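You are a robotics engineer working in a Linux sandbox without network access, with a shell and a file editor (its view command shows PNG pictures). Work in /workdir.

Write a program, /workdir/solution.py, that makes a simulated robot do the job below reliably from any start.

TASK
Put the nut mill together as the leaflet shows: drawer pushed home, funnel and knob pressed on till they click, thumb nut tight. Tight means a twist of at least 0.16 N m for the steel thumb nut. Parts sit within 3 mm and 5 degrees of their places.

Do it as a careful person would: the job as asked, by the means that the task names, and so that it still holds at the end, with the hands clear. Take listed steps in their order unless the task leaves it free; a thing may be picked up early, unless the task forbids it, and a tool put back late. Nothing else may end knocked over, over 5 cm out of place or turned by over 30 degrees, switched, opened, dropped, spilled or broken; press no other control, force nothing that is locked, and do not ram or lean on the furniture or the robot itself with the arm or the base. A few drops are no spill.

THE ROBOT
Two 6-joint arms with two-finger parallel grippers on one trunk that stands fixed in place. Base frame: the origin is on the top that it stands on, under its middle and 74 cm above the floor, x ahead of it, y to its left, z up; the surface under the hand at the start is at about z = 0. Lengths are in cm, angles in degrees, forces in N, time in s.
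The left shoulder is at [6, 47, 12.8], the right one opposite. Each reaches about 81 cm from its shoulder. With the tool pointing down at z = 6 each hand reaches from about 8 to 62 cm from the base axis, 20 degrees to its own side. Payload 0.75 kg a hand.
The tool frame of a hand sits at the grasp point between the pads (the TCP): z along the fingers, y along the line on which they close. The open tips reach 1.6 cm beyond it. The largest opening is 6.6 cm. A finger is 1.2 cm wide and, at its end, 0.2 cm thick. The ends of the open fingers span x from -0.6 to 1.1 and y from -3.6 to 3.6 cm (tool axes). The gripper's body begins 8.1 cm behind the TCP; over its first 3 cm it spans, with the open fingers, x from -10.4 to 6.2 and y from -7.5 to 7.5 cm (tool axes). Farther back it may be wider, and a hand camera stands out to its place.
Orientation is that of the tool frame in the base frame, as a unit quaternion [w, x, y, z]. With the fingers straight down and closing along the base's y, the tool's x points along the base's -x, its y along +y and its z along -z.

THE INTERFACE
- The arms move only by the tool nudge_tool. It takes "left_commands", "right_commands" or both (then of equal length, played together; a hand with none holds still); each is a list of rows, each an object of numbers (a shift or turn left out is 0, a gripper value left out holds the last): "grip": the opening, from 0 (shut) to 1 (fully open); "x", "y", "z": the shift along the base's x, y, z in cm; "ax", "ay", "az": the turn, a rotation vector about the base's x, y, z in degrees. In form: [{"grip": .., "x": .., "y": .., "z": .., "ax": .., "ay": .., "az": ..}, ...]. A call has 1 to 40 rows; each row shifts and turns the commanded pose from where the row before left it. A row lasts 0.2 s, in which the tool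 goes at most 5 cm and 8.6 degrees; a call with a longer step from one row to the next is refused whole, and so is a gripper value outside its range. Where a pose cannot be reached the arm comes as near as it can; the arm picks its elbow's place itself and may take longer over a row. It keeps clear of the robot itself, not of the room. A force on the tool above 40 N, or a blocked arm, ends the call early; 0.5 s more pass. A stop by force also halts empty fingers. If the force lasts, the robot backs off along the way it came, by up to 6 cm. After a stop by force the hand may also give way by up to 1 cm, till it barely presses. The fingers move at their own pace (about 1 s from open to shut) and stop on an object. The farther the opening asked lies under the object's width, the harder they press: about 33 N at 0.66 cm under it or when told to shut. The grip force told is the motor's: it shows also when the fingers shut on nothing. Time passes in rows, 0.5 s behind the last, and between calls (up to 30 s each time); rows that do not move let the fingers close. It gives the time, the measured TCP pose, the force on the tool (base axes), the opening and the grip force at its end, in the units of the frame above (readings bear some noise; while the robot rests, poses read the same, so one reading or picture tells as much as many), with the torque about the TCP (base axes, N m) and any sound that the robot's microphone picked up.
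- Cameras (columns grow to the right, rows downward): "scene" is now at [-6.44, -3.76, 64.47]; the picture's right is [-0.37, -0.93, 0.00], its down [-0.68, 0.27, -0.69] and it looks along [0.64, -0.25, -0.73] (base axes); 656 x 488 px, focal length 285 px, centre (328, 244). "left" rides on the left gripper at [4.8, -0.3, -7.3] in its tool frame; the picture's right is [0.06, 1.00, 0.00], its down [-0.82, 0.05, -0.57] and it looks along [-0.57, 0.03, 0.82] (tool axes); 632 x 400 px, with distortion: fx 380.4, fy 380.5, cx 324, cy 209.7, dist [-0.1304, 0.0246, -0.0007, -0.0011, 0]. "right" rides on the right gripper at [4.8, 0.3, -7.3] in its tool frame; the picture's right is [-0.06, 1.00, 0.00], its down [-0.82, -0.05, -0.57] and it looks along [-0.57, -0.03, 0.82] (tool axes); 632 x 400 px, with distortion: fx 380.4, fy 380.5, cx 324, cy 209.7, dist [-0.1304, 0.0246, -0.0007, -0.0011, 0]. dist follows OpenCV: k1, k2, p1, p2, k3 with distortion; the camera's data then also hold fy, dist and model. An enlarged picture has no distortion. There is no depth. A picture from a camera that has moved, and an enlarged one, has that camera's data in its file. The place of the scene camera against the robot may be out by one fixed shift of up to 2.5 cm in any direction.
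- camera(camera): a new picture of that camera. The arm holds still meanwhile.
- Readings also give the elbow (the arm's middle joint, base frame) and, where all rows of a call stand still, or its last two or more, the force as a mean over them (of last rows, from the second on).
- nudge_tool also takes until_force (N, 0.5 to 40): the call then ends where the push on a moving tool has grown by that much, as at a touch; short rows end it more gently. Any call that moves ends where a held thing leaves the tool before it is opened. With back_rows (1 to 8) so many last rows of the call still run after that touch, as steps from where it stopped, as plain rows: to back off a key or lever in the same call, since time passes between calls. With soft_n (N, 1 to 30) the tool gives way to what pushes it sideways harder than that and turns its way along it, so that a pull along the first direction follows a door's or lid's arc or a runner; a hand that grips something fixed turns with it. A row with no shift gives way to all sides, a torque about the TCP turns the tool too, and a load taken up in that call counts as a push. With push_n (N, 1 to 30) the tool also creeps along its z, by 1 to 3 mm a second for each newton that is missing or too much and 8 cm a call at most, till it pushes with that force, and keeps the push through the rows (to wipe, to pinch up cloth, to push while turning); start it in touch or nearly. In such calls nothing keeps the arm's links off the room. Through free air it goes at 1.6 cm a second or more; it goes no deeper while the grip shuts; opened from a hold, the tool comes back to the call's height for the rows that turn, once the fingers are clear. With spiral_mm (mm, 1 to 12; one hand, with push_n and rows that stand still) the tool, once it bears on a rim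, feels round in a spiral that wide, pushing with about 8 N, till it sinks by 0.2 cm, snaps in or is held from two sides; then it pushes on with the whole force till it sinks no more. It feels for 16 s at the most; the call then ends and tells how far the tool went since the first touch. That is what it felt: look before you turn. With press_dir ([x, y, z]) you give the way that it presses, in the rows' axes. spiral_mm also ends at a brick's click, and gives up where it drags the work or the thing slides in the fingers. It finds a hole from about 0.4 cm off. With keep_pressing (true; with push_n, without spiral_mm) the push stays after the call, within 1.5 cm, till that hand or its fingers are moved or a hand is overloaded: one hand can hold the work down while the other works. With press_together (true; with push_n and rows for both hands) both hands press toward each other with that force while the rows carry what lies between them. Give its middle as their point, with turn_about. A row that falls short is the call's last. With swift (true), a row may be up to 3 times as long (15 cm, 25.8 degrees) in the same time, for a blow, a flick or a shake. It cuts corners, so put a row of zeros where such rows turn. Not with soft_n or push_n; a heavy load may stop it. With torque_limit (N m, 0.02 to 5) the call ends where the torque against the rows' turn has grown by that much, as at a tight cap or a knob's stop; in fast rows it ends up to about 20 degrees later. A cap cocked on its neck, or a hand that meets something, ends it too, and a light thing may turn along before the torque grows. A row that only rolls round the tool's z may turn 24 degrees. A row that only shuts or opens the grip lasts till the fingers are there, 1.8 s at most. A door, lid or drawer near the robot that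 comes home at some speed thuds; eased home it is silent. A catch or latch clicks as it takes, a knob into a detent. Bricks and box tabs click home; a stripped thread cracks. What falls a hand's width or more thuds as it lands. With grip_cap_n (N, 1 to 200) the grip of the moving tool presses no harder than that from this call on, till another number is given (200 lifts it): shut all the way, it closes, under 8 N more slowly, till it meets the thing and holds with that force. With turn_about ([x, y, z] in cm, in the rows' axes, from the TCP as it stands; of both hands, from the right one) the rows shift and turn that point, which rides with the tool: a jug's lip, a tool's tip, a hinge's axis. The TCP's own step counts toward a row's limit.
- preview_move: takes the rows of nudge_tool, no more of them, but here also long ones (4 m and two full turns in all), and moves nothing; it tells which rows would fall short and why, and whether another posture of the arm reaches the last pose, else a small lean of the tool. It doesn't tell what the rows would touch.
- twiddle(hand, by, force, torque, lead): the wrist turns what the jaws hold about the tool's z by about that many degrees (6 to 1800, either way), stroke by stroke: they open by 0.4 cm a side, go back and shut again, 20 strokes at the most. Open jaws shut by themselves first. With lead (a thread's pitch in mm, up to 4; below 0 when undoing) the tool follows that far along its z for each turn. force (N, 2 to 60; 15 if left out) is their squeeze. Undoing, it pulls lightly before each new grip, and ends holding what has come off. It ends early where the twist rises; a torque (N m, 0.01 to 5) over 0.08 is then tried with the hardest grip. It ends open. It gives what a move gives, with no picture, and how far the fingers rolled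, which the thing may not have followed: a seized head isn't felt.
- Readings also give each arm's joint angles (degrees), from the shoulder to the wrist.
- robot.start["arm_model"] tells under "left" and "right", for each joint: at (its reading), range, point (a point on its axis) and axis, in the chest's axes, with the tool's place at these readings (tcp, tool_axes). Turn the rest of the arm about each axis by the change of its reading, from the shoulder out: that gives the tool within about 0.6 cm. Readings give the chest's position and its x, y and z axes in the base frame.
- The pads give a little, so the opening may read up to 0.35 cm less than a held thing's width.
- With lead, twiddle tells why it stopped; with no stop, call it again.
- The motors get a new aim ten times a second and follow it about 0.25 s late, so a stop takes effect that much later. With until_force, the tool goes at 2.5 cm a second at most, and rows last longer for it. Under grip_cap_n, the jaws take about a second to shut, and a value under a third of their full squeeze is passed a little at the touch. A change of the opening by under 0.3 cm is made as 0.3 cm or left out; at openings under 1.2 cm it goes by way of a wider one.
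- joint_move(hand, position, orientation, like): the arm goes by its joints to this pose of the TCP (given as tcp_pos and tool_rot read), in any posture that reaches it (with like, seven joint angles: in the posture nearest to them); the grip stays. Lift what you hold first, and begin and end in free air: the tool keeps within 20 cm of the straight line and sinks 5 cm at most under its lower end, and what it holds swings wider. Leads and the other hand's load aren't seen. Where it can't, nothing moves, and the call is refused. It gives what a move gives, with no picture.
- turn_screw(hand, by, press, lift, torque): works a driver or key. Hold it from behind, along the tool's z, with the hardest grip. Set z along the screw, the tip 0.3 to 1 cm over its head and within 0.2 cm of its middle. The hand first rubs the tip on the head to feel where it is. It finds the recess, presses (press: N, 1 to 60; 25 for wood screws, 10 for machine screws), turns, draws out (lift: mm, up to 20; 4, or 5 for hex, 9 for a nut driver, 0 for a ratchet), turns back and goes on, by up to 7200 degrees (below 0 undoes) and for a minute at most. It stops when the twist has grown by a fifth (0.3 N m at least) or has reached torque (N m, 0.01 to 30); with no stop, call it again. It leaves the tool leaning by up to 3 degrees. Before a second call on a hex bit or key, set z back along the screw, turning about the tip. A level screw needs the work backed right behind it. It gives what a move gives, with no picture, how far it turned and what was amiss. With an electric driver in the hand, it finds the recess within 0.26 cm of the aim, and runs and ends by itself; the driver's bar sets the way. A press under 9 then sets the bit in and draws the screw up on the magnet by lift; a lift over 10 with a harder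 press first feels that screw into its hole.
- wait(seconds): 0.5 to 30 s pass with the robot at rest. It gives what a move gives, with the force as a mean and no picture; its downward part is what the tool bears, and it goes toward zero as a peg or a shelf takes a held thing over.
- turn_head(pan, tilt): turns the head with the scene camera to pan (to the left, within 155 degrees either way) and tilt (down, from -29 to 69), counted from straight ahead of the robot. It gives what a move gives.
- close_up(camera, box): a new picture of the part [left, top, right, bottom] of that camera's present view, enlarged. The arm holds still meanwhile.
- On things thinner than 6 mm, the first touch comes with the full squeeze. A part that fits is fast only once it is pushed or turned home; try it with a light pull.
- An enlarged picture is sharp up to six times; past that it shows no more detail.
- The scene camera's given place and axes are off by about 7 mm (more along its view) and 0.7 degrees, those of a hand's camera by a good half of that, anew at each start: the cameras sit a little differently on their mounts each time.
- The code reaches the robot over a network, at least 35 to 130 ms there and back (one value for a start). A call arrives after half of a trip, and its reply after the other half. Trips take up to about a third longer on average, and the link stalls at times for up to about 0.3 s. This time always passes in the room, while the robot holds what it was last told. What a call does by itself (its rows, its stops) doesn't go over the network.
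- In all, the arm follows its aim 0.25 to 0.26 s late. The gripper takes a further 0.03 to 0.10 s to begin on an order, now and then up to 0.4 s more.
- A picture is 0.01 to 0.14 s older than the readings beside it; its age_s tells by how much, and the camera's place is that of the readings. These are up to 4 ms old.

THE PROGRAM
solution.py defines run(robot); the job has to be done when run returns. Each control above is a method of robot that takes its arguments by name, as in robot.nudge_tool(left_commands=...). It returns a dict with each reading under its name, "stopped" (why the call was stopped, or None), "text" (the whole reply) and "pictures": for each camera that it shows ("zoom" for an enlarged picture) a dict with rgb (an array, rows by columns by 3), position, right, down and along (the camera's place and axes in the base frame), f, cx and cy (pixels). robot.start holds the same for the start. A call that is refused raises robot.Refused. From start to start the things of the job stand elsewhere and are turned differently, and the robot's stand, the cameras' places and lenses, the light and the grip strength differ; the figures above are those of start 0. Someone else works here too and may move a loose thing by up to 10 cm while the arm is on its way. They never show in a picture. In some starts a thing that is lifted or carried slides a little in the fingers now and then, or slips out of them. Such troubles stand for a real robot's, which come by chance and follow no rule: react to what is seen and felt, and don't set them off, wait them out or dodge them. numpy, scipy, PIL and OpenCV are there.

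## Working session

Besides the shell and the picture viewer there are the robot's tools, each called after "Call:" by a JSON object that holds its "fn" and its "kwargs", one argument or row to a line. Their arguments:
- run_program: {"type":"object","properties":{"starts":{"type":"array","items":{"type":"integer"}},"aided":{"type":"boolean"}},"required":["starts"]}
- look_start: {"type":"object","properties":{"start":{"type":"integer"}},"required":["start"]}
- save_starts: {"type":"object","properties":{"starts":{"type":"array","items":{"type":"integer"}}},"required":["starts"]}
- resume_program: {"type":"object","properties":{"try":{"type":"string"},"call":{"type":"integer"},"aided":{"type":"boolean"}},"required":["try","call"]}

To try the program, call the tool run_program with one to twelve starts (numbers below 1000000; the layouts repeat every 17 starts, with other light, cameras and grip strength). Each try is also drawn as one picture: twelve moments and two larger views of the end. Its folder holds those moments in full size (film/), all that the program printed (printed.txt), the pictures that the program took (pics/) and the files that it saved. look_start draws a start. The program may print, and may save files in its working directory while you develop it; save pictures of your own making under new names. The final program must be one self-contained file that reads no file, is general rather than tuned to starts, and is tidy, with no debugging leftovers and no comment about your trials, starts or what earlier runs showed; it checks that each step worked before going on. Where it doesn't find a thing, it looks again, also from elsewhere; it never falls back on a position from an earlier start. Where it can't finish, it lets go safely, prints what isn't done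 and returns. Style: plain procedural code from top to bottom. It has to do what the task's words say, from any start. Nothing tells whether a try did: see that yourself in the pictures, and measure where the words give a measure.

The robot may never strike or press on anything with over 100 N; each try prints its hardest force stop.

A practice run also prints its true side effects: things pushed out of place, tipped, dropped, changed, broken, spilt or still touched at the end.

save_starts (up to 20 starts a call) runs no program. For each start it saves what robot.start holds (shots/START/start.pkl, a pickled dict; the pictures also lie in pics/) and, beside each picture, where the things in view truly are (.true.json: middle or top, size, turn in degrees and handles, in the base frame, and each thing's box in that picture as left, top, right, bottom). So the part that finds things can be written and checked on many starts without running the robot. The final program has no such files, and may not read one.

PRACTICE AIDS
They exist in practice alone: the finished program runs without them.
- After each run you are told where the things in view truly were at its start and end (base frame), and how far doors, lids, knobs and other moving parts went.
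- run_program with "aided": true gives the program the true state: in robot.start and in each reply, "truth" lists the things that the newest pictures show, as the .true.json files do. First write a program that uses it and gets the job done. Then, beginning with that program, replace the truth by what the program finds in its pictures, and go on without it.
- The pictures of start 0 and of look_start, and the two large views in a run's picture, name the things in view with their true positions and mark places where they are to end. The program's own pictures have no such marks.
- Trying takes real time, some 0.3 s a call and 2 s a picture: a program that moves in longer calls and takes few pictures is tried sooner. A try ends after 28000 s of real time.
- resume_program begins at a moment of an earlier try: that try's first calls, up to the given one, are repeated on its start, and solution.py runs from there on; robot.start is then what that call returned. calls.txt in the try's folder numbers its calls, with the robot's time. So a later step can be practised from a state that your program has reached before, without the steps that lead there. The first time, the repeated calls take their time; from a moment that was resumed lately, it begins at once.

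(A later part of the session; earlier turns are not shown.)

```bash
cd /workdir && sed -n 60,235p src/d_parts.py && cat src/j_main.py
```

```text
TIPPED = {'drawer': [leaning(90, 5.2), leaning(-90, 5.2)], 'bush': [leaning(90)],
          'ring': [leaning(90) @ turn(z=45), UPSIDE_DOWN], 'cone': [leaning(95) @ turn(z=45)],
          'funnel': [leaning(72.7)], 'crank': [leaning(90, 4.2), leaning(-90, 4.2), leaning(180, -4.9)],
          'washer': [leaning(90)], 'nut': [leaning(90), UPSIDE_DOWN], 'knob': [leaning(76), leaning(126), UPSIDE_DOWN]}
SELF_RIGHTING = {'drawer': 45, 'bush': 25, 'ring': 15, 'cone': 0, 'funnel': 0, 'crank': 50,
                 'washer': 30, 'nut': 20, 'knob': 6}
FALLS_ON_ITS_SIDE, ON_END = leaning(100), leaning(0, 73)


def is_tipped(pose):
    return lean(pose) > 55


def is_upside_down(pose):
    return bool(lean(pose) > 135)


def period(name, pose):
    """The turn about the vertical after which a part in this pose looks the same (0 if it is round)."""
    return PERIOD[name] if abs(pose[2, 2]) > 0.75 else 360


def underside(name, pose):
    return min(moved(pose @ solid.place, solid.rows[:, :3])[:, 2].min() for solid in SHAPES[name])


def on_floor(name, pose, floor=0.0):
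    return shift(z=floor - underside(name, pose)) @ pose


def middle_of(name, pose):
    return moved(pose, POINTS[name].mean(0))


def resting(name, attitude):
    """The pose of a part that leans so on the table, with its middle over the origin."""
    cloud = moved(attitude, POINTS[name])
    return shift(*-(cloud.min(0) + cloud.max(0))[:2] / 2) @ on_floor(name, attitude)


def settled(name, pose):
    """The pose in which a part comes to rest on the table when it is let go like this."""
    on_end = name == 'crank' and abs(pose[2, 0]) > 0.5
    leans = [lean(each) for each in TIPPED[name]] if is_tipped(pose) and not on_end else [0]
    fall = min(leans, key=lambda each: abs(each - lean(pose))) - lean(pose)
    cloud, axis = moved(pose, POINTS[name]), unit(np.cross((0, 0, 1), pose[:3, 2]))
    return on_floor(name, turn_about(cloud[cloud[:, 2].argmin()], *fall * axis) @ pose)


# ---------------------------------------------------------------- the gripper and its grasps

FULL_OPENING = 6.6
TIP = 1.45
PAD_MIDDLE = 0.28
PADS = shift(PAD_MIDDLE, 0, TIP - 0.5)
MARGINS = (0.6, 0.15, -0.3)


def finger_edges(width):
    """The straight outlines that the fingers show to their own camera."""
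    lines = [((0.59, 0, 1.37), (-0.06, 0, 1.37), 12), ((-0.16, 0.005, 1.24), (-2.06, 0.537, -3.95), 60),
             ((0.9, 0.205, 1.27), (1.45, 1.484, -1.55), 50)]
    return [wire((np.linspace(a, b, count) + [0, width / 2, 0]) * [1, side, 1])
            for a, b, count in lines for side in (-1, 1)]


def finger_screens(width):
    """What the fingers hide from their own camera."""
    near, outer, far = (0.78, -0.03, 1.48), (0.98, 0.2, 1.48), (-0.3, -0.03, 1.48)
    notch, bump, root = (2.2, 0.42, -4.35), (2.8, 0.48, -4.95), (2.6, 0.5, -6.8)
    heel, flank, beside = (-3.0, 0.7, -6.8), (2.1, 2.9, -4.35), (2.8, 5, -4.95)
    corners = [(near, far, heel), (near, heel, notch), (notch, heel, root), (notch, root, bump),
               (near, outer, flank), (near, flank, notch), (bump, beside, root), (beside, (2.6, 5, -6.8), root)]
    return [screen(*(np.add(each, [0, width / 2, 0]) * [1, side, 1])) for each in corners for side in (-1, 1)]


def hand_hulls(width, margin):
    """Tapered boxes that enclose the hand, its body with a margin: x0, x1, y0, y1, z at the back and at the front."""
    half = width / 2
    body = [[(-3.2, 3.2, -7.6, 7.6, -13), (-3.2, 3.2, -7.6, 7.6, -8.1)],
            [(-10.5, -3, -2, 2, -14.5), (-10.5, -3, -2, 2, -8.1)],
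            [(2, 9.4, -2.6, 2.6, -15), (2, 7.2, -2.2, 2.2, -6.2)],
            [(-3.9, 3.9, -3.9, 3.9, -24), (-3.9, 3.9, -3.9, 3.9, -12)]]
    hulls = list(body + margin * np.array([-1, 1, -1, 1, 0]))
    for (back, front) in [((-1.8, 1.6, 0.45, 2.3, -3.2), (-0.25, 0.9, 0, 0.2, 1.55)),
                          ((-2.8, 3.0, 0.6, 4.1, -8.1), (-1.8, 2.6, 0.45, 2.4, -3.2))]:
        hulls.append([(x0, x1, half + y0, half + y1, z) for x0, x1, y0, y1, z in (back, front)])
        hulls.append([(x0, x1, -half - y1, -half - y0, z) for x0, x1, y0, y1, z in (back, front)])
    return np.array(hulls, float)


def pinch(point, width, depth, yaw, tilt=0.0, roll=0.0, cant=0.0, spare=1.6, pad=PAD_MIDDLE, cost=0.0, approach=2.0):
    """A grasp: the tool's pose in the part's frame, with the tips `depth` past the point.

    The fingers come on canted against the faces that they take, and these square up as they close.
    """
    pose, closed = (turn(z=yaw) @ shift(*point) @ turn(x=angle) @ turn(y=180 + tilt) @ shift(-pad, 0, depth - TIP)
                    for angle in (roll + cant, roll))
    return SimpleNamespace(pose=pose, closed=closed, width=width, opening=min(width + spare, FULL_OPENING),
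                           cost=cost + abs(tilt) / 15 + abs(cant) / 5, approach=approach + depth - 0.5)


def flipped(grasp):
    """The same hold with the hand turned half way round."""
    half_turn = shift(PAD_MIDDLE) @ turn(z=180) @ shift(-PAD_MIDDLE)
    return SimpleNamespace(**{**vars(grasp), 'pose': grasp.pose @ half_turn, 'closed': grasp.closed @ half_turn})


# Where the round parts are taken across: the height, their width there and how far the tips go past it.
WAISTS = {'bush': (0.6, 1.61, 0.35), 'ring': (2.5, 5.64, 0.35), 'cone': (6.0, 2.22, 0.8), 'washer': (0.55, 2.6, 0.33),
          'nut': (1.0, 2.94, 0.7), 'knob': (2.13, 2.7, 0.6)}


def grasps(name, fitting):
    """The holds in which a part can be fitted, or the wider choice for just carrying it."""
    round_about = range(0, 360, 15)
    tilts = (0,) if fitting else (0, -15, 15, -30, 30, -45, 45)
    if name == 'drawer':
        holds = [pinch((side, -0.08, 3.4), 1.3, 1.0, -90, tilt) for side in (-2.3, 2.3) for tilt in tilts]
        if not fitting:
            holds += [pinch((5, side, 3.4), 0.5, 1.0, 0, tilt, cost=1) for side in (-4.22, 4.22) for tilt in tilts]
            holds += [pinch((0, 9.85, 3.4), 0.5, 1.0, -90, tilt, cost=2) for tilt in tilts]
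        return holds + [flipped(hold) for hold in holds]
    if name == 'funnel':
        holds = [pinch((0, 5.15, 5.62), 0.25, 0.9, yaw, tilt, roll=-34) for yaw in round_about for tilt in tilts]
        return holds + [flipped(hold) for hold in holds]
    if name == 'crank':
        holds = [pinch((0, 0, 0.8), 2.96, 0.55 - abs(tilt) / 150, 0, tilt) for tilt in tilts]
        if not fitting:
            holds += [pinch((along, 0, 0.65), 1.76, 0.4 - abs(tilt) / 150 - abs(cant) / 75, 0, tilt, cant=cant,
                            spare=1.1, cost=abs(along - 3.4) / 3)
                      for along in (3.4, 6.2) for tilt in tilts[:5] for cant in (0, -8, 8, -16, 16)]
        return holds + [flipped(hold) for hold in holds]
    height, width, depth = WAISTS[name]
    if name == 'cone':
        return [pinch((0, 0, height), width, depth, yaw, tilt, approach=4.0)
                for yaw in round_about for tilt in {*tilts, -15, 15}]
    pad = 0.0 if fitting and name == 'nut' else PAD_MIDDLE
    return [pinch((0, 0, height), width, depth - abs(tilt) / 150, yaw, tilt, pad=pad)
            for yaw in round_about for tilt in tilts]


def carrying_grasps(name, pose):
    """The holds for moving a part; one that has tipped over is taken so that it can be swung up."""
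    if not is_tipped(pose) or name == 'funnel':
        return grasps(name, False)
    if name in WAISTS:
        return tipped_round_grasps(name, pose)
    cants = range(-24, 25, 8) if name == 'crank' else (0,)
    if is_upside_down(pose):
        holds = [pinch((0, 0, 0.7), 2.96, 0.2, 0, -145)]
        holds += [pinch((4, 0, 0.6), 1.76, 0.5, 0, tilt, cant=cant, spare=1.1)
                  for tilt in (-150, -165, 180, 165, 150) for cant in cants]
    else:
        up = np.sign(pose[2, 1])
        edge, height, width, depth = (0, 0.6, 0.8, 0.1) if name == 'crank' else (4.2 * up, 2.16, 4.32, 0.8)
        holds = [pinch((along, edge, height), width, depth, 0, tilt, -90 * up, cant, cost=along - 3.4)
                 for along in (3.4, 4.8) for tilt in (0, -15, 15) for cant in cants]
    return holds + [flipped(hold) for hold in holds]


def tipped_round_grasps(name, pose):
    """The holds by a round part's sides, best aslant; one that lies along something is taken by its ends."""
    (height, width, depth), length = WAISTS[name], POINTS[name][:, 2].max()
    if is_upside_down(pose):
        height, best = height - (1.0 if name == 'ring' else 0.4), lean(pose) - 40
    else:
        height, best = height * (0.8 if name in ('ring', 'cone') else 1.0), lean(pose) - 33
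    holds = [pinch((0, 0, height), width, depth, yaw, tilt, cost=abs(abs(tilt) - best) / 8 - abs(tilt) / 15)
             for yaw in range(0, 360, 15) for tilt in range(-175, 180, 10)]
    holds = [hold for hold in holds if abs((pose @ hold.pose)[2, 1]) < 0.14]
    if length < FULL_OPENING:
        ends = [pinch((0, min(0, 1.2 - width / 2), length / 2), length, 0.35, yaw, roll=90, cost=6)
                for yaw in range(0, 360, 15)]
        holds += ends + [flipped(hold) for hold in ends]
    return [hold for hold in holds if (pose @ hold.pose)[2, 2] < -0.6]


# ---------------------------------------------------------------- the job

NEARLY_HOME = {'drawer': 9.5, 'funnel': 0.9, 'nut': 1.1, 'knob': 0.8}


def rise(arm):
    """Get a hand out of whatever it was doing, and back to its side."""
    job = arm.job
    if arm.held is not None and short_of_seat(job, arm.held, tool(arm) @ arm.grip) is not None:
        let_go(arm, 4.0)
    elif arm.held is None and pose_gap(tool(arm), pose_at(arm, REST)) > 2:
        if job.reply[arm.hand + '_grip_force'] > 2:
            set_opening(arm, opening(arm) + 1.2)
        back_off(arm, np.clip(24 - tool(arm)[2, 3], 0, 5))
    path, low = [angles_now(arm)], tool(arm)[2, 3]
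    for height in (min(low + 4, 29), min(low + 8, 29), 29):
        path += joint_line(arm, path[-1], raised(arm, path[-1], height), 1.5)
    play_rows(arm, path)
    stand_back(arm)


def get_ready(job):
    """Find the mill and the things around it, and calibrate both arms and the scene camera on the mill."""
    for arm in (job.left, job.right):
        rise(arm)
    job.place = {}
    find_mill(job)
    survey(job, parts=False)
    calibrate_arm(job.right, 9)
    stand_back(job.right)
    align_scene_camera(job)
    survey(job)
    try:
        calibrate_arm(job.left, 6)
    except Trouble as trouble:
        print(f'Going on with one hand: {trouble}.')
        job.left.sightings = []
    search(job, list(SEATS))


def in_drawers_way(job, name):
    x, y, z = moved(inverse(job.mill) @ job.place[name], POINTS[name]).T
    return np.any((z > 1.1) & (-23 - z / 2 < x) & (x < -5) & (np.abs(y) < 6.5 + z / 4))


def shut_in_later(job, name):
    """Whether a part lies near the mill, where those that go on before it will keep the right hand from it."""
    now, order = job.place, list(SEATS)
    if np.linalg.norm((now[name] - job.mill)[:2, 3]) > 20:
        return False
    job.place = now | {other: job.mill @ SEATS[other] for other in order[:order.index(name)]}
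    barred = fitting_grasp(job, name, now[name]) is None
    job.place = now
    return barred


def clear_the_way(job, name):
    """Move the loose parts that this one would run into, and those that the growing mill would shut in."""
    for other in SEATS:
        if other != name and other not in job.fitted:
            if name == 'funnel' and other not in job.place:
                search(job, [other])
            if other in job.place and name == 'drawer' and in_drawers_way(job, other):
                if not relay(job, other):
                    raise Trouble(f'the {other} lies in the way of the drawer')
            elif other in job.place and shut_in_later(job, other):
                relay(job, other)


def make_room(job, name):
    """Move the nearest loose part that may keep the hands from this one; False if there is none to move."""
    tree = KDTree(moved(job.place[name], POINTS[name]))
    gaps = {other: tree.query(moved(pose, POINTS[other]))[0].min() - POINTS[other][:, 2].max()
            for other, pose in job.place.items() if other != name and other not in job.fitted}
    return any(relay(job, other) for other in sorted(gaps, key=gaps.get) if gaps[other] < 3)


def fetch(job, name):
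    """Get a part into the right hand, in a hold in which it can be fitted."""
    if name not in job.place and not search(job, [name]):
        job.mirages.clear()
        raise Trouble(f'the {name} cannot be found')
    clear_the_way(job, name)
    for _ in range(5):
        grasp = fitting_grasp(job, name, job.place[name])
        if grasp is not None:
            take(job.right, name, grasp)
            job.right.fitting = True
            return
        if not relay(job, name) and not make_room(job, name):
            job.mirages[name].append(job.place.pop(name)[:2, 3])
            break
    raise Trouble(f'the {name} is out of reach')


def finish(job, name, short):
    """Push, press or screw home a part that is on the mill; how far short of its place it then is."""
    arm = job.right
    if name == 'drawer':
        push_drawer(arm, short)
    elif name == 'nut':
        tighten_nut(arm)
    elif name in ('funnel', 'knob') and not job.clicks:
        for stride in (0.3, 0.8, 1.3):
            press_on(arm, name, stride)
            if job.clicks:
                break
        else:
            job.doubts.append(f'the {name} was not heard to click')
    elif name != 'knob':
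        return short
    if name == 'knob':
        look_at_mill(job, name, 0.4)
        point_crank(job)
    return look_at_mill(job, name, 0.4)


def install(job, name):
    """Bring a part to its place from wherever it is."""
    arm = job.right
    for hand in (job.left, arm):
        if hand.held is not None and not hand.fitting:
            put_down(hand)
    short = short_of_seat(job, name) if name in job.place else None
    if short is None or short > NEARLY_HOME.get(name, 0.3):
        if arm.held is None:
            fetch(job, name)
        put_on(arm)
        short = look_at_mill(job, name, 0.4)
    if short is not None and short <= NEARLY_HOME.get(name, 0.3):
        short = finish(job, name, short)
    if short is None or abs(short) > 0.3:
        raise Trouble(f'the {name} is not in its place')
    job.fitted.append(name)


def take_stock(job, name):
    """After a mishap, get the hands clear and see where everything is."""
    job.upset = True
    for arm in (job.right, job.left):
        rise(arm)
        if arm.held is not None:
            measure_grip(arm)
    refind_mill(job)
    if job.right.held != name and look_at_mill(job, name, 0.78 if name == 'knob' else 0.65) is None:
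        if name in job.place and short_of_seat(job, name) is not None:
            del job.place[name]
    survey(job)


def assemble(job):
    for _ in range(3):
        try:
            get_ready(job)
            break
        except MISHAPS as trouble:
            print(f'Looking again: {trouble}.')
    else:
        raise Trouble('the robot could not get its bearings')
    for name in SEATS:
        upset = False
        for _ in range(10):
            try:
                if upset:
                    take_stock(job, name)
                install(job, name)
                break
            except MISHAPS as trouble:
                print(f'Trying again: {trouble}.')
                upset = not isinstance(trouble, Surprise)
        else:
            raise Trouble(f'the {name} could not be put in its place')


def leave_off(job):
    """Put down whatever is still held and take both hands away."""
    for arm in (job.right, job.left):
        try:
            rise(arm)
            if arm.held is not None:
                put_down(arm)
                stand_back(arm)
        except MISHAPS as trouble:
            print(f'The {arm.hand} hand is not clear: {trouble}.')


def run(robot):
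    job = SimpleNamespace(robot=robot, reply=robot.start, mill=shift(200), scene_fix=np.eye(4), overview=None,
                          place={}, fitted=[], clutter=ROBOT_POINTS, specks=ROBOT_POINTS, mirages=defaultdict(list),
                          margin=MARGINS[0], clicks=0, upset=False, doubts=[], dice=np.random.default_rng(0))
    job.left, job.right = make_arm(job, 'left'), make_arm(job, 'right')
    try:
        assemble(job)
    except Trouble as trouble:
        job.doubts.append(f'{trouble}; not fitted: ' + ', '.join(name for name in SEATS if name not in job.fitted))
        leave_off(job)
    print('Not done: ' + '; '.join(job.doubts) + '.' if job.doubts else 'The nut mill is assembled.')
```

```bash
cd /workdir && cat src/h_hold.py && cat dev/hooks.py && cat dev/e21.py
```

```text
# ---------------------------------------------------------------- choosing a hold

HOVER = 6.0
DOWN = np.array([0, 0, -1.0])


def turned_seats(job, name):
    """The poses in which a part is in its place."""
    seat = job.mill @ SEATS[name]
    if name == 'crank' and 'cone' in job.fitted:
        seat = seat @ turn(z=wrap(heading(job.place['cone']) - heading(seat), 90))
    if name == 'knob' and 'crank' in job.fitted:
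        seat = job.place['crank'] @ PIN
    return [seat @ turn(z=yaw) for yaw in range(0, 360, PERIOD[name] or 20)]


def nearest_seat(job, name, pose):
    return min(turned_seats(job, name), key=lambda seat: abs(wrap(heading(seat) - heading(pose))))


def short_of_seat(job, name, pose=None):
    """How far out along its way in a part sits on the mill; None if it is elsewhere."""
    pose = job.place[name] if pose is None else pose
    x, y, z = moved(inverse(turned_seats(job, name)[0]), pose[:3, 3])
    if name == 'drawer':
        return -x if -10 < x < 1 and np.hypot(y, z) < 0.8 else None
    return z if np.hypot(x, y) < 0.7 and -1 < z < ENTRY[name] + 0.1 else None


def way_in(name, seat):
    """The poses through which a part is led, from above to where it is let go."""
    if name == 'drawer':
        return [seat @ shift(-13, 0, 3), seat @ shift(-11.6, 0, 0.1), seat @ shift(-5.5, 0, 0.1)]
    heights = ENTRY[name] + (3.5 if name == 'knob' else 2.0), ENTRY[name], 2.7 if name == 'bush' else 0.0
    return [seat @ shift(z=height) for height in heights]


def strain(arm, poses, width, points, least):
    """How awkward these poses of the tool are; infinite if one is barred."""
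    hulls, worst = hand_hulls(width, arm.job.margin), 0.0
    for pose in poses:
        angles = angles_for(arm, pose)
        room = clearance(arm, angles, hulls, points, low=True)
        if room < least:
            return np.inf
        spare = np.minimum(angles - JOINT_LOW, JOINT_HIGH - angles)
        worst = max(worst, 2 * np.exp(-spare / 8).sum() + abs(angles[5]) / 150 + 3 * max(0.0, 1 - room))
    return worst


def pick_strain(arm, pose, grasp, points, least=0.3):
    """How awkward it is to take a part so."""
    at = pose @ grasp.pose
    cost = strain(arm, [at, at @ shift(z=-2.5), shift(z=4) @ at], grasp.opening, points, least)
    if np.isinf(cost):
        return cost
    return cost + strain(arm, [at @ shift(z=-HOVER)], FULL_OPENING, points, 2.5 * least) / 2


def hold_cost(arm, pose, grasp, points):
    """All that speaks against a hold; if one like it has failed, that counts, and two such bar it."""
    failures = sum(pose_gap(pose @ grasp.pose, failed) < 3.5 for failed in arm.failed)
    return grasp.cost + 2 * failures + pick_strain(arm, pose, grasp, points) if failures < 2 else np.inf


def best_seat(arm, name, grip, width, least=0.0):
    """The least strain of fitting a part that sits so in the hand, and the seat for that."""
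    points = obstacles(arm.job, without=name)
    return min(((strain(arm, [pose @ inverse(grip) for pose in way_in(name, seat)], width, points, least), seat)
                for seat in turned_seats(arm.job, name)), key=lambda item: item[0])


def fitting_grasp(job, name, pose):
    """The best hold in which the right hand can take a part from this pose and fit it, or None."""
    arm, best, least = job.right, None, np.inf
    points = np.vstack([obstacles(job, without=name), moved(pose, POINTS[name])])
    options = [(hold_cost(arm, pose, grasp, points), grasp) for grasp in grasps(name, True)]
    for cost, grasp in sorted(options, key=lambda item: item[0]):
        if cost >= least or (best is not None and not PERIOD[name] and name != 'funnel'):
            break
        cost += best_seat(arm, name, inverse(grasp.pose), grasp.width)[0]
        if cost < least:
            best, least = grasp, cost
    return best


def free_spots(job, name, attitude):
    """Poses on bare table for a part that leans so, in a list for each spot; the handy and roomy spots first."""
    front = -15 if name == 'drawer' or 'drawer' in job.fitted else -28
    lane = moved(job.mill, table_grid((front, -8), (8, 9), 2.0).reshape(-1, 3))
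    others = np.vstack([obstacles(job, without=name), job.specks, lane,
                        *(middle_of(other, pose) for other, pose in job.place.items() if other != name)])
    others = np.unique(np.round(others[:, :2] * 2), axis=0) / 2
    rest, yaws, spots = resting(name, attitude), range(0, 360, 30), []
    half = moved(rest, POINTS[name]).max(0)[:2]
    for x, y in itertools.product(range(6, 46, 3), range(-48, 15, 3)):
        near = others[np.linalg.norm(others - (x, y), axis=1) < np.hypot(*half) + 5] - (x, y)
        rooms = [np.linalg.norm((np.abs(near @ turn(z=yaw)[:2, :2]) - half).clip(0), axis=1).min(initial=5)
                 for yaw in yaws]
        enough = max(2.0, np.median(rooms) - 1.5)
        poses = [standing(x, y, yaw) @ rest for yaw, room in zip(yaws, rooms) if room > enough]
        if poses:
            spots.append((np.hypot(x - 15, y + 8) / 12 - np.median(rooms), poses))
    return [poses for _, poses in sorted(spots, key=lambda spot: spot[0])]


def set_down_attitudes(name, pose):
    """The attitudes in which a part that was taken from this pose may be put down, the best first."""
    if not is_tipped(pose):
        return [UPRIGHT]
    if name == 'crank' and is_upside_down(pose):
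        return [ON_END, TIPPED[name][2]]
    if name in ('drawer', 'crank'):
        return [leaning(np.sign(pose[2, 1]) * SELF_RIGHTING[name])]
    return [leaning(SELF_RIGHTING[name]), TIPPED[name][0]] + [FALLS_ON_ITS_SIDE, UPSIDE_DOWN] * is_upside_down(pose)


def rolled_to(name, spot, hold):
    """A spot at which a round part leans, with the part rolled so that the hand in this hold is on its upper side."""
    if name in ('drawer', 'crank') or not 1 < lean(spot) < 179:
        return spot
    down, along = -spot[2, :2], hold[:2, 2]
    return spot @ turn(z=np.degrees(np.arctan2(*down[::-1]) - np.arctan2(*along[::-1])))


def is_handy(job, name, pose):
    """Whether the right hand can fit a part from this pose or, if it has tipped over, can swing it up."""
    if not is_tipped(pose):
        return fitting_grasp(job, name, pose) is not None
    points, steepest = obstacles(job, without=name), 0.83 if is_upside_down(pose) else -0.6
    return any(pick_strain(job.right, pose, grasp, points) < 3
               for grasp in carrying_grasps(name, pose) if grasp.pose[2, 2] < steepest)


def plan_relay(job, name):
    """An arm, a hold and a free spot by which a part can be brought to where it is handy; or None."""
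    pose, others = job.place[name], obstacles(job, without=name)
    points = np.vstack([others, moved(pose, POINTS[name])])
    options = [(hold_cost(arm, pose, grasp, points) + (arm is job.left), arm, grasp)
               for arm in (job.right, job.left) if arm.sightings for grasp in carrying_grasps(name, pose)]
    options = sorted((option for option in options if np.isfinite(option[0])), key=lambda option: option[0])
    for attitude in set_down_attitudes(name, pose):
        spots = free_spots(job, name, attitude)[:40]
        for _, arm, grasp in options[:12] + options[12::4]:
            for poses in spots:
                choices = [rolled_to(name, spot, grasp.pose) for spot in poses]
                costs = [pick_strain(arm, spot, grasp, others) for spot in choices]
                for index in np.argsort(costs)[:3]:
                    if costs[index] < 4 and is_handy(job, name, settled(name, choices[index])):
                        return arm, grasp, choices[index]
    return None


# ---------------------------------------------------------------- taking and putting down

def look_closely(arm, name):
    """Refine a part's pose with the hand's camera."""
    job, pose = arm.job, arm.job.place[name]
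    view = hand_view(arm, padded(moved(pose, POINTS[name]), 1.8))
    view.blockers += things_in_sight(job, without=name)
    fit = fit_near(view, name, pose, 1.5, sink=0.25)
    if (job.upset or fit.support < 0.7) and short_of_seat(job, name) is None:
        spot = *middle_of(name, pose)[:2], underside(name, pose)
        other = fit_any_way(job, view, name, spot, 1.5 + np.ptp(POINTS[name]) / 2)
        fit = other if other.merit > 1.1 * fit.merit else fit
    if fit.support < 0.5:
        job.mirages[name].append(job.place.pop(name)[:2, 3])
        raise Trouble(f'the {name} is not where it was')
    job.place[name] = spun(view, name, fit).pose


def fit_in_hand(view, name, grip):
    """The best fit of a held part; one that has slid in the fingers has to show clearly better."""
    shape, pads, expected = SHAPES[name], view.tool @ PADS, view.tool @ grip
    spin = 4.0 if name in ('ring', 'cone') else 0.5
    roll = 0.4 if name in ('drawer', 'crank') else 1.0
    fit = best_fit((fit_shape([view], shape, expected, [0.3, 0.04, 0.15, roll, 3.0, spin], reaches, pads)
                    for reaches in ((6, 4, 3), (12, 8, 5, 3), (24, 16, 10, 6, 4, 3))), by='score')
    if fit.support > 0.85 and fit.score > 0.5:
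        return fit
    slides = [shift(z=-0.3), shift(z=0.4), shift(z=0.9), shift(0.4), shift(-0.4), turn(x=5 * roll), turn(x=-5 * roll),
              *(turn(y=sign * pitch) for pitch in (7, 18, 32, 48, 64) for sign in (-1, 1))]
    slack = [0.5, 0.1, 0.5, 4 * roll ** 2, 8, spin + 1.5]
    slid = best_fit((fit_shape([view], shape, pads @ slide @ inverse(pads) @ expected, slack,
                               (20, 14, 10, 6, 4, 3), pads) for slide in slides), by='score')
    clearer = slid.score > (1.0 if slid.support > fit.support + 0.1 else 1.12) * fit.score
    return slid if clearer and slid.merit > fit.merit else fit


def measure_grip(arm):
    """Measure how the part sits between the fingers."""
    name = arm.held
    view = hand_view(arm, padded(moved(tool(arm) @ arm.grip, POINTS[name]), 1.0))
    view.blockers += things_in_sight(arm.job)
    fit = fit_in_hand(view, name, arm.grip)
    if opening(arm) < 0.5 * arm.grasp.width - 0.3 or (name == 'funnel' and fit.support < 0.4):
        arm.held = None
        raise Trouble(f'the {name} is not in the hand')
    if fit.support > 0.45:
        arm.grip = inverse(view.tool) @ spun(view, name, fit).pose
    return fit


def squared_up(grip, grasp, name):
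    """A part's pose in the hand once the closing fingers have centred and aligned it."""
    x, _, z, _, pitch, spin = numbers(inverse(PADS) @ grip @ grasp.pose @ PADS)
    return PADS @ motion([x, 0, z, 0, pitch, spin * (name in ('ring', 'cone'))]) @ inverse(grasp.closed @ PADS)


def close_on(arm, name, grasp):
    """Go to a part, look at it and close the fingers on it in this hold."""
    job = arm.job
    stand_back(other_arm(arm))
    planned, arm.fitting = job.place[name] @ grasp.pose, False
    travel(arm, planned @ shift(z=-HOVER))
    if opening(arm) < FULL_OPENING - 0.3:
        set_opening(arm, FULL_OPENING)
    arm.failed.append(planned)
    look_closely(arm, name)
    pose = shift(z=max(0.0, -underside(name, job.place[name]))) @ job.place[name]
    if pose_gap(planned, pose @ grasp.pose) > 2.5 or np.isinf(pick_strain(arm, pose, grasp, obstacles(job), 0.05)):
        raise Surprise(f'the {name} needs another hold')
    goal = arm.failed[-1] = job.place[name] @ grasp.pose
    set_opening(arm, grasp.opening)
    glide(arm, goal @ shift(z=-grasp.approach))
    settle(arm, goal @ shift(z=0.3 - grasp.approach), aside=0.15, height=0.3, tries=4)
    if not advance(arm, goal @ shift(z=-0.2), goal[:3, 2], 0.8):
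        raise Trouble(f'the fingers met something on their way to the {name}')
    settle(arm, goal, aside=0.1, height=0.15)
    set_opening(arm, 0.0, grip_cap_n=200)
    arm.held, arm.grasp, arm.taken_from = name, grasp, job.place.pop(name)
    job.mirages[name].clear()
    arm.grip = squared_up(inverse(tool(arm)) @ arm.taken_from, grasp, name)


def take(arm, name, grasp):
    """Take a part in this hold and lift it clear."""
    lift = 7.0 if short_of_seat(arm.job, name) is None else max(7.0, ENTRY[name] + 1.5)
    close_on(arm, name, grasp)
    glide(arm, shift(z=lift) @ tool(arm))
    measure_grip(arm)
    arm.failed.pop()


def carrying(arm, pose):
    """The tool's pose that has the held part at this pose."""
    return pose @ inverse(arm.grip)


def let_go(arm, distance):
    """Open the fingers and draw them off the part."""
    name, pose = arm.held, tool(arm) @ arm.grip
    arm.job.place[name], arm.held = pose, None
    set_opening(arm, min(opening(arm) + 1.2, FULL_OPENING))
    back_off(arm, distance)


def back_off(arm, distance):
    glide(arm, tool(arm) @ shift(z=-distance), step=1.0)


def set_down_pose(arm, poses):
    """The least strain of putting the held part down in one of these poses, the tool's pose for that, and the spot.

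    Where the part has slid in the fingers the hand makes up for that as far as it can, and the table does the rest.
    """
    points, options = obstacles(arm.job), []
    for share, each in itertools.product((0, 0.5, 1), poses):
        hold = inverse(between(arm.grip, inverse(arm.grasp.closed), share))
        spot = rolled_to(arm.held, each, hold)
        goal = shift(z=-max(0.0, underside(arm.held, spot @ hold @ arm.grip))) @ spot @ hold
        way = [shift(z=0.3) @ goal, shift(z=4) @ goal, goal @ shift(z=-5)]
        options.append((share + strain(arm, way, opening(arm) + 1.2, points, 0.2), goal, spot))
    return min(options, key=lambda option: option[0])


def put_down(arm, wanted=None):
    """Put what the hand holds down on the wanted spot or, failing that, on the next handy one."""
    job, name = arm.job, arm.held
    if wanted is None:
        measure_grip(arm)
    spots = (poses for each in set_down_attitudes(name, arm.taken_from) for poses in free_spots(job, name, each))
    for poses in itertools.chain([] if wanted is None else [[wanted]], spots):
        cost, goal, spot = set_down_pose(arm, poses)
        if cost < 5:
            travel(arm, shift(z=4 - underside(name, goal @ arm.grip)) @ goal)
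            measure_grip(arm)
            cost, goal, spot = set_down_pose(arm, [spot])
        if cost < 5:
            if advance(arm, shift(z=1.0) @ goal, DOWN, 1.0):
                advance(arm, goal, DOWN, 0.3)
            if underside(name, tool(arm) @ arm.grip) < 0.75:
                let_go(arm, arm.grasp.approach + 2)
                job.place[name] = settled(name, job.place[name])
                return
            glide(arm, shift(z=5) @ tool(arm))
            job.specks = np.vstack([job.specks, moved(spot, POINTS[name])])
    raise Trouble(f'there is no free spot for the {name}')


def relay(job, name):
    """Bring a part to a free spot within easy reach of the right hand, with less margin where room is scarce."""
    try:
        for job.margin in MARGINS:
            plan = plan_relay(job, name)
            if plan is not None:
                arm, grasp, spot = plan
                take(arm, name, grasp)
                put_down(arm, spot)
                return True
        return False
    finally:
        job.margin = MARGINS[0]
def wrap_fn(name,after=None,before=None):
    f=globals()[name]
    def g(*a,**k):
        if before: before(*a,**k)
        r=f(*a,**k)
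        if after: after(r,*a,**k)
        return r
    globals()[name]=g
def f2(v): return ' '.join('%.2f'%x for x in np.ravel(v))
def rel(name):
    t=DBG.truth.get(name)
    if t is None: return None
    m=truth_pose(DBG.truth['mill']); return f2(numbers(inverse(upright(SEATS[name],SEATS[name][2,3]))@inverse(m)@truth_pose(t))[[0,1,2,5]]),t['tilt']
def _near(f,view,name,pose,radius,yaws=None,sink=0):
    if radius!=1.5: return
    if f.pose is None: return log('fit_near',name,'none')
    log('fit_near',name,round(f.support,2),f.count,f2(numbers(inverse(pose)@f.pose)[[0,1,2,5]]),'o',overlay(view,[(SHAPES[name],f.pose)],name)); save_view(view,name=name,pose=pose,kind='near')
wrap_fn('fit_near',_near)
def _grip0(arm): DBG.grip=arm.grip
def _grip(f,arm):
    v=DBG.views[-1]; P=PADS
    log('grip',arm.held,'w',opening(arm),round(f.support,2),f.count,f2(numbers(inverse(P)@inverse(v.tool)@f.pose@inverse(DBG.grip)@P)),'o',overlay(v,[(SHAPES[arm.held],f.pose)],'grip '+arm.held)); save_view(v,name=arm.held,grip=DBG.grip,kind='grip',w=opening(arm))
wrap_fn('measure_grip',_grip,_grip0)
def _glide(r,arm,goal,*a,**k):
    if DBG.verbose: log('  g',f2(moved(tool(arm),(0,0,TIP))-moved(goal,(0,0,TIP))),'z %.2f'%moved(tool(arm),(0,0,TIP))[2],'F',' '.join('%.0f'%x for x in force(arm)),'w',opening(arm))
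def _adv(r,arm,goal,way,step,**k): log(' advance',r,DBG.calls-DBG.a0,f2((tool(arm)-goal)[:3,3]),'F',f2(force(arm)),'part z %.2f'%(tool(arm)@arm.grip)[2,3] if arm.held else '')
def _adv0(*a,**k): DBG.a0=DBG.calls
wrap_fn('advance',_adv,_adv0)
def _fm0(job,view,h): DBG.m0=job.mill
def _fm(ok,job,view,h):
    b=view.blockers; view.blockers=b+things_in_sight(job)[1:]; f=fit_shape([view],mill_shape(job),job.mill,[.01,.01,.01,0,0,.01],(3,))
    log('mill',view.camera,ok,round(f.support,2),f.count,f2(numbers(inverse(DBG.m0)@job.mill)[[0,1,5]]),'o',overlay(view,[(mill_shape(job),job.mill)],'mill')); view.blockers=b
    if not ok: save_view(view,name='mill',pose=job.mill,kind='mill',place=dict(job.place),fitted=list(job.fitted))
wrap_fn('follow_mill',_fm,_fm0)
DBG.verbose=False
wrap_fn('glide',_glide)
def _s0(*a,**k): DBG.s0=DBG.calls
def _settle(r,arm,goal,point=(0,0,TIP),**k): log(' settle',r,DBG.calls-DBG.s0,f2(moved(tool(arm),point)-moved(goal,point)))
wrap_fn('settle',_settle,_s0)
def _v(x):
    def f(*a,**k): DBG.verbose=x
    return f
for n in ('lead_on','press_on','lead_drawer_in'): wrap_fn(n,_v(False),_v(True))
wrap_fn('take',None,lambda arm,name,g:log('take',arm.hand,name,'cost',g.cost,np.round(angles_for(arm,arm.job.place[name]@g.pose))))
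wrap_fn('plan_relay',lambda r,job,name:log('relay',name,r[0].hand,f2(r[2][:2,3]),round(heading(r[2])),'margin',job.margin) if r else log('NOWAY relay',name,job.margin))
def _rw(r,arm,angle,step,**k):
    if step!=22: log(' roll',r,round(angles_now(arm)[5]),arm.job.reply['right_moment'][2],f2(moved(inverse(arm.job.mill),tool(arm)[:3,3])),'F',f2(force(arm)),opening(arm))
wrap_fn('roll_wrist',_rw)
wrap_fn('peck',lambda r,arm,line:log('peck',arm.held,r,'%.2f'%height_over(arm,line)))
def _rc(ok,job,view,about,slack):
    f=fit_shape([view],SHAPES['crank'],job.place['crank'],[.01,.01,.01,0,0,.01],(3,)); f.pose=job.place['crank']; log('found',ok)
    log('crank',view.camera,round(f.support,2),f.count,f2(numbers(inverse(job.mill@SEATS['crank'])@f.pose)),'o',overlay(view,[(SHAPES['crank'],f.pose)],'crank'))
wrap_fn('refit_crank',_rc)
def _lm(r,job,name,least):
    v=DBG.views[-1]; p=job.place.get(name,job.mill@SEATS[name]); f=fit_shape([v],SHAPES[name],p,[.01,.01,.01,0,0,.01],(3,)); save_view(v,name=name,pose=p,kind='seat',mill=job.mill,place=dict(job.place))
    log('SEAT',name,r if r is None else round(r,2),'sup',round(f.support,2),f2(numbers(inverse(job.mill@SEATS[name])@p)),'true',rel(name),'o',overlay(v,[(SHAPES[name],p)],name))
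wrap_fn('look_at_mill',_lm)
DBG.t0=_time.time()
def _m0(job,name): dump_job(job,name); log('=====',name,'t',job.reply['time'],round(_time.time()-DBG.t0))
wrap_fn('install',None,_m0)
wrap_fn('calibrate_arm',lambda r,arm,count:log('cal',arm.hand,len(arm.sightings),f2(arm.unknowns)))
_assemble=assemble
def assemble(job):
    if not RESUME: return _assemble(job)
    global get_ready,install
    old=load_job(job.robot); vars(job).update(vars(old)); job.left.job=job.right.job=job; job.reply={**job.reply,**job.robot.start}
    get_ready=lambda job:None; m=install
    install=lambda job,name: None if name in job.fitted else m(job,name)
    _assemble(job)
_make_arm=make_arm
def make_arm(job,hand): return None if RESUME else _make_arm(job,hand)

def _sp(f,job,view,name,patch):
    DBG.sp.append('%s %.2f'%(name,f.support)); 
    if view.id not in DBG.saved: DBG.saved.add(view.id); save_view(view,name='',kind='spot',patch=patch,place=dict(job.place),mill=job.mill)
    if f.support>.5: DBG.sp[-1]+='@%d(%.0f,%.0f)'%(view.id,*f.pose[:2,3])
DBG.sp=[]; DBG.saved=set()
wrap_fn('spot_part',_sp)
def _sps0(job,view,look): DBG.sp=[]; DBG.before=set(job.place); DBG.c0=_time.process_time(); save_view(view,name='',kind='wide',place=dict(job.place),mill=job.mill)
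def _sps(r,job,view,look):
    log('spot',view.camera,view.id,'cpu %.0f'%(_time.process_time()-DBG.c0),[s for s in DBG.sp if '@' in s],'missing',missing_parts(job),'o',overlay(view,[(SHAPES[n],p) for n,p in job.place.items()],'spot'))
    if 'mill' in DBG.truth:
        fix=job.mill@inverse(truth_pose(DBG.truth['mill']))
        for n in set(job.place)-DBG.before:
            if n in DBG.truth:
                e=numbers(inverse(fix@truth_pose(DBG.truth[n]))@job.place[n]); e[5]=wrap(e[5],PERIOD[n] or 1e-3)
                if np.hypot(*e[:2])>.6 or abs(e[5])>4: log('OFF',n,f2(e))
wrap_fn('spot_parts',_sps,_sps0)
def _mc(r,job):
    v=job.overview; im=v.rgb[...,::-1].astype(np.uint8).copy()
    for p,u in zip(job.clutter,pixels(v,job.clutter)): cv2.circle(im,tuple(np.round(u).astype(int).tolist()),1,(0,int(max(0,255-p[2]*12)),255),-1)
    DBG.n+=1; cv2.imwrite('o%03d.jpg'%DBG.n,im); log('clutter',len(job.clutter),'o',DBG.n); save_view(v,name='',kind='over',place=dict(job.place),mill=job.mill)
wrap_fn('map_clutter',_mc)
def _cp(r,arm,goal):
    if r is None: log('NOWAY',arm.hand,f2(angles_now(arm)),'->',f2(goal)); dump_job(arm.job,'noway')
wrap_fn('clear_path',_cp)
def _som0(job,view): DBG.before=set(job.place); DBG.c0=_time.process_time(); save_view(view,name='',kind='onmill',place=dict(job.place),mill=job.mill)
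def _som(r,job,view): log('ONMILL',view.id,'cpu %.0f'%(_time.process_time()-DBG.c0),{n:(f2(moved(inverse(job.mill),job.place[n][:3,3])),round(lean(job.place[n]))) for n in set(job.place)-DBG.before},'o',overlay(view,[(SHAPES[n],job.place[n]) for n in set(job.place)-DBG.before],'onmill'))
wrap_fn('spot_on_mill',_som,_som0)
def _tb(name):
    f=globals()[name]
    def g(*a,**k):
        try: return f(*a,**k)
        except Trouble: raise
        except Exception:
            import traceback; log('Error',traceback.format_exc()[-900:]); raise
    globals()[name]=g
for n in ('install','take_stock','get_ready','put_down'): _tb(n)
wrap_fn('outlines',lambda r,job,view,tone,name:DBG.sp.append('@sweep %s %s'%(name,[(round(p[0,3]),round(p[1,3])) for p in r])))

DBG.wrong=set()
def _wrong(seat,arm):
    n=arm.held
    if n in ('cone','knob') and n not in DBG.wrong:
        DBG.wrong.add(n); a=np.random.default_rng().choice([-18,-12,12,18]); log('INJECT',n,a)
        arm.grip=PADS@turn(y=a)@inverse(PADS)@arm.grip
wrap_fn('aim_at_seat',_wrong)
```

```bash
cd /workdir && ls runs/064_start242 && cat runs/064_start242/printed.txt | cut -c1-200 && wc -l runs/064_start242/calls.txt && tail -30 runs/064_start242/calls.txt | cut -c1-160 && cat dev/res.sh dev/debug.py dev/t40.py
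```

```text
calls.txt
film
film.png
pics
printed.txt
solution.py
Trying again: the right arm was stopped: stopped in row 6 (right hand): the held thing left the tool; the commanded pose is now the measured one.
Trying again: the crank is out of reach.
Trying again: the crank is out of reach.
Trying again: the crank cannot be found.
Trying again: the crank is out of reach.
Trying again: the crank is out of reach.
Trying again: the crank cannot be found.
Trying again: the crank is out of reach.
Trying again: the crank is out of reach.
Trying again: the crank is not where it was.
Not done: the crank could not be put in its place; not fitted: crank, washer, nut, knob.
802 runs/064_start242/calls.txt
773 2611.5 s close_up
774 2614.2 s close_up
775 2624.8 s nudge_tool
776 2625.6 s nudge_tool
777 2625.7 s camera
778 2625.9 s close_up
779 2631.1 s close_up
780 2639.5 s close_up
781 2667.6 s close_up
782 2671.5 s close_up
783 2676.6 s close_up
784 2696.4 s nudge_tool
785 2705.0 s nudge_tool
786 2709.0 s nudge_tool
787 2709.8 s nudge_tool
788 2709.9 s camera
789 2710.1 s close_up
790 2721.2 s close_up
791 2734.5 s close_up
792 2764.6 s close_up
793 2772.4 s close_up
794 2775.9 s close_up
795 2792.4 s nudge_tool
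796 2792.5 s camera
797 2797.3 s nudge_tool
798 2797.4 s close_up
799 2802.9 s nudge_tool
800 2807.6 s nudge_tool
801 2811.8 s nudge_tool
802 2814.7 s nudge_tool
#!/bin/bash
# usage: res.sh RUN/job_tag_N ...  -> appends the saved jobs to solution.py
echo "RESUME='$(for a in "$@"; do cat /workdir/runs/$a.txt; echo -n ' '; done)'" >> /workdir/solution.py


# ======== development hooks (not part of the final program)
import pickle, time as _time
np.set_printoptions(precision=3, suppress=True, linewidth=220)
NAMES={'red mill body':'mill','wooden mill drawer':'drawer','toothed ring':'ring','brass bush':'bush','grinding cone':'cone','iron crank':'crank','black washer':'washer','cream feed funnel':'funnel','wooden crank knob':'knob','steel thumb nut':'nut'}
DBG=SimpleNamespace(n=0,calls=0,truth={},job=None,views=[])
def truth_pose(t):
    n=NAMES[t['name']]; z=t['foot_top_z'][0]
    if n=='mill': return standing(*t['centre'][:2],t['yaw']+90,z)@shift(3.9)
    if n=='drawer': return standing(*t['centre'][:2],t['yaw']+90,z)@shift(-3.6)
    return standing(*t['centre'][:2],t['yaw'],z)@shift(-4.05*(n=='crank'))
def note_truth(reply):
    for t in reply.get('truth') or []:
        if t['name'] in NAMES:
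            n=NAMES[t['name']]; o=DBG.truth.get(n); j=DBG.job
            if o and j and np.linalg.norm(np.subtract(o['centre'],t['centre']))>.45 and n not in (j.left.held,j.right.held) and not (n in j.place and np.linalg.norm(j.place[n][:3,3]-truth_pose(t)[:3,3])<1.5):
                log('MOVED',n,o['centre'],t['centre'],'tilt',t['tilt'])
            DBG.truth[n]=t
def log(*a):
    with open('log.txt','a') as f: print('[%d]'%DBG.calls,*a,file=f)
_call=call
def call(job,control,**k):
    DBG.job=job; r=_call(job,control,**k); DBG.calls+=1; note_truth(r)
    with open('calls.pkl','ab') as f: pickle.dump((control,k,{a:b for a,b in r.items() if a not in ('pictures','truth')}),f)
    extra=[l for l in r['text'].split('\n') if l and not l.startswith(('time:','left_','right_','chest','head pan','right joints','left joints','stops so far'))]
    if (extra and control not in ('camera','close_up')) or r['stopped']: log(control,'TEXT',r['stopped'],extra)
    return r
_photograph=photograph
def photograph(job,camera,box=None):
    v=_photograph(job,camera,box); v.id=DBG.calls; v.camera=camera; v.given=v.pose.copy(); DBG.views.append(v); DBG.views[:]=DBG.views[-3:]
    return v
def overlay(view,items,tag):
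    im=np.clip(255*(view.rgb/255)**.75,0,255).astype(np.uint8)
    for shape,pose in items:
        e=visible_edges(view,shape,pose,gap=4)
        if len(e.point)<1: continue
        find_edges(e,3); m,t=misfit(e,e.spots,1.0)
        for u,mm,tt in zip(e.spots,m,t):
            x,y=np.round(u).astype(int); im[y:y+2,x:x+2]=(0,255,0) if abs(mm)<1.5 and tt>.02 else (255,0,255)
    DBG.n+=1; cv2.putText(im,'%d [%d] %s'%(DBG.n,view.id,tag),(3,16),0,.55,(255,255,0),1)
    cv2.imwrite('o%03d.jpg'%DBG.n,im[...,::-1]); return DBG.n
def save_view(view,**k):
    d={a:b for a,b in vars(view).items() if a not in ('soft','rgb','free')}; d['rgb']=view.rgb.astype(np.uint8); d['free']=view.free.astype(np.uint8)
    import zlib; open('v%04d.pkz'%view.id,'wb').write(zlib.compress(pickle.dumps({**k,'view':d,'truth':DBG.truth}),1))
run2=run
def print(*a,file=None):
    import builtins
    if file is None: log('PRINT',*a)
    else: builtins.print(*a,file=file)
def run(robot):
    try: note_truth(robot.start); run2(robot)
    except BaseException:
        import traceback; t=traceback.format_exc(); log(t[-700:]); import builtins; builtins.print(t[-100:])

def dump_job(job,tag):
    import copy,zlib,base64
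    j=copy.copy(job); j.robot=None; j.reply={k:v for k,v in job.reply.items() if k not in ('pictures','truth')}
    strip=lambda v:SimpleNamespace(**{k:x for k,x in vars(v).items() if k not in ('rgb','soft','free')})
    j.overview=strip(job.overview)
    for h in ('left','right'):
        a=copy.copy(getattr(job,h)); a.job=j; a.lens=strip(a.lens); setattr(j,h,a)
    open('job_%s_%d.txt'%(tag,DBG.calls),'w').write(base64.b64encode(zlib.compress(pickle.dumps((j,DBG.truth,DBG.calls)))).decode())
def load_job(robot):
    import zlib,base64
    js=[pickle.loads(zlib.decompress(base64.b64decode(r))) for r in RESUME.split()]
    job,DBG.truth,DBG.calls=min(js,key=lambda j:abs(j[0].reply['time']-robot.start['time'])); job.robot=robot; job.dice=np.random.default_rng(0); return job
RESUME=None
exec(open('/workdir/dev/jobs.py').read())
import time
job=get_job('062_start123','crank')
print(job.place['crank'][:3,3], heading(job.place['crank']))
c=job.clutter; print('clutter near', c[(c[:,1]<-45)&(c[:,0]>20)&(c[:,0]<50)&(c[:,2]<12)].round(1)[::12][:30].tolist())
pose=standing(35.3,-53.2,-5)@resting('crank',TIPPED['crank'][2]); job.place['crank']=pose
print(pose.round(2))
arm=job.right
for m in MARGINS:
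    job.margin=m; others=obstacles(job,without='crank'); points=np.vstack([others,moved(pose,POINTS['crank'])])
    for g in carrying_grasps('crank',pose):
        at=pose@g.pose
        print(m,'%.1f'%hold_cost(arm,pose,g,points),np.round(angles_for(arm,at)),why(arm,at,g.opening,job),why(arm,at@shift(z=-HOVER),FULL_OPENING,job))
    t=time.time(); r=plan_relay(job,'crank'); print('plan',None if r is None else (r[0].hand,r[2].round(1)),time.time()-t)
```

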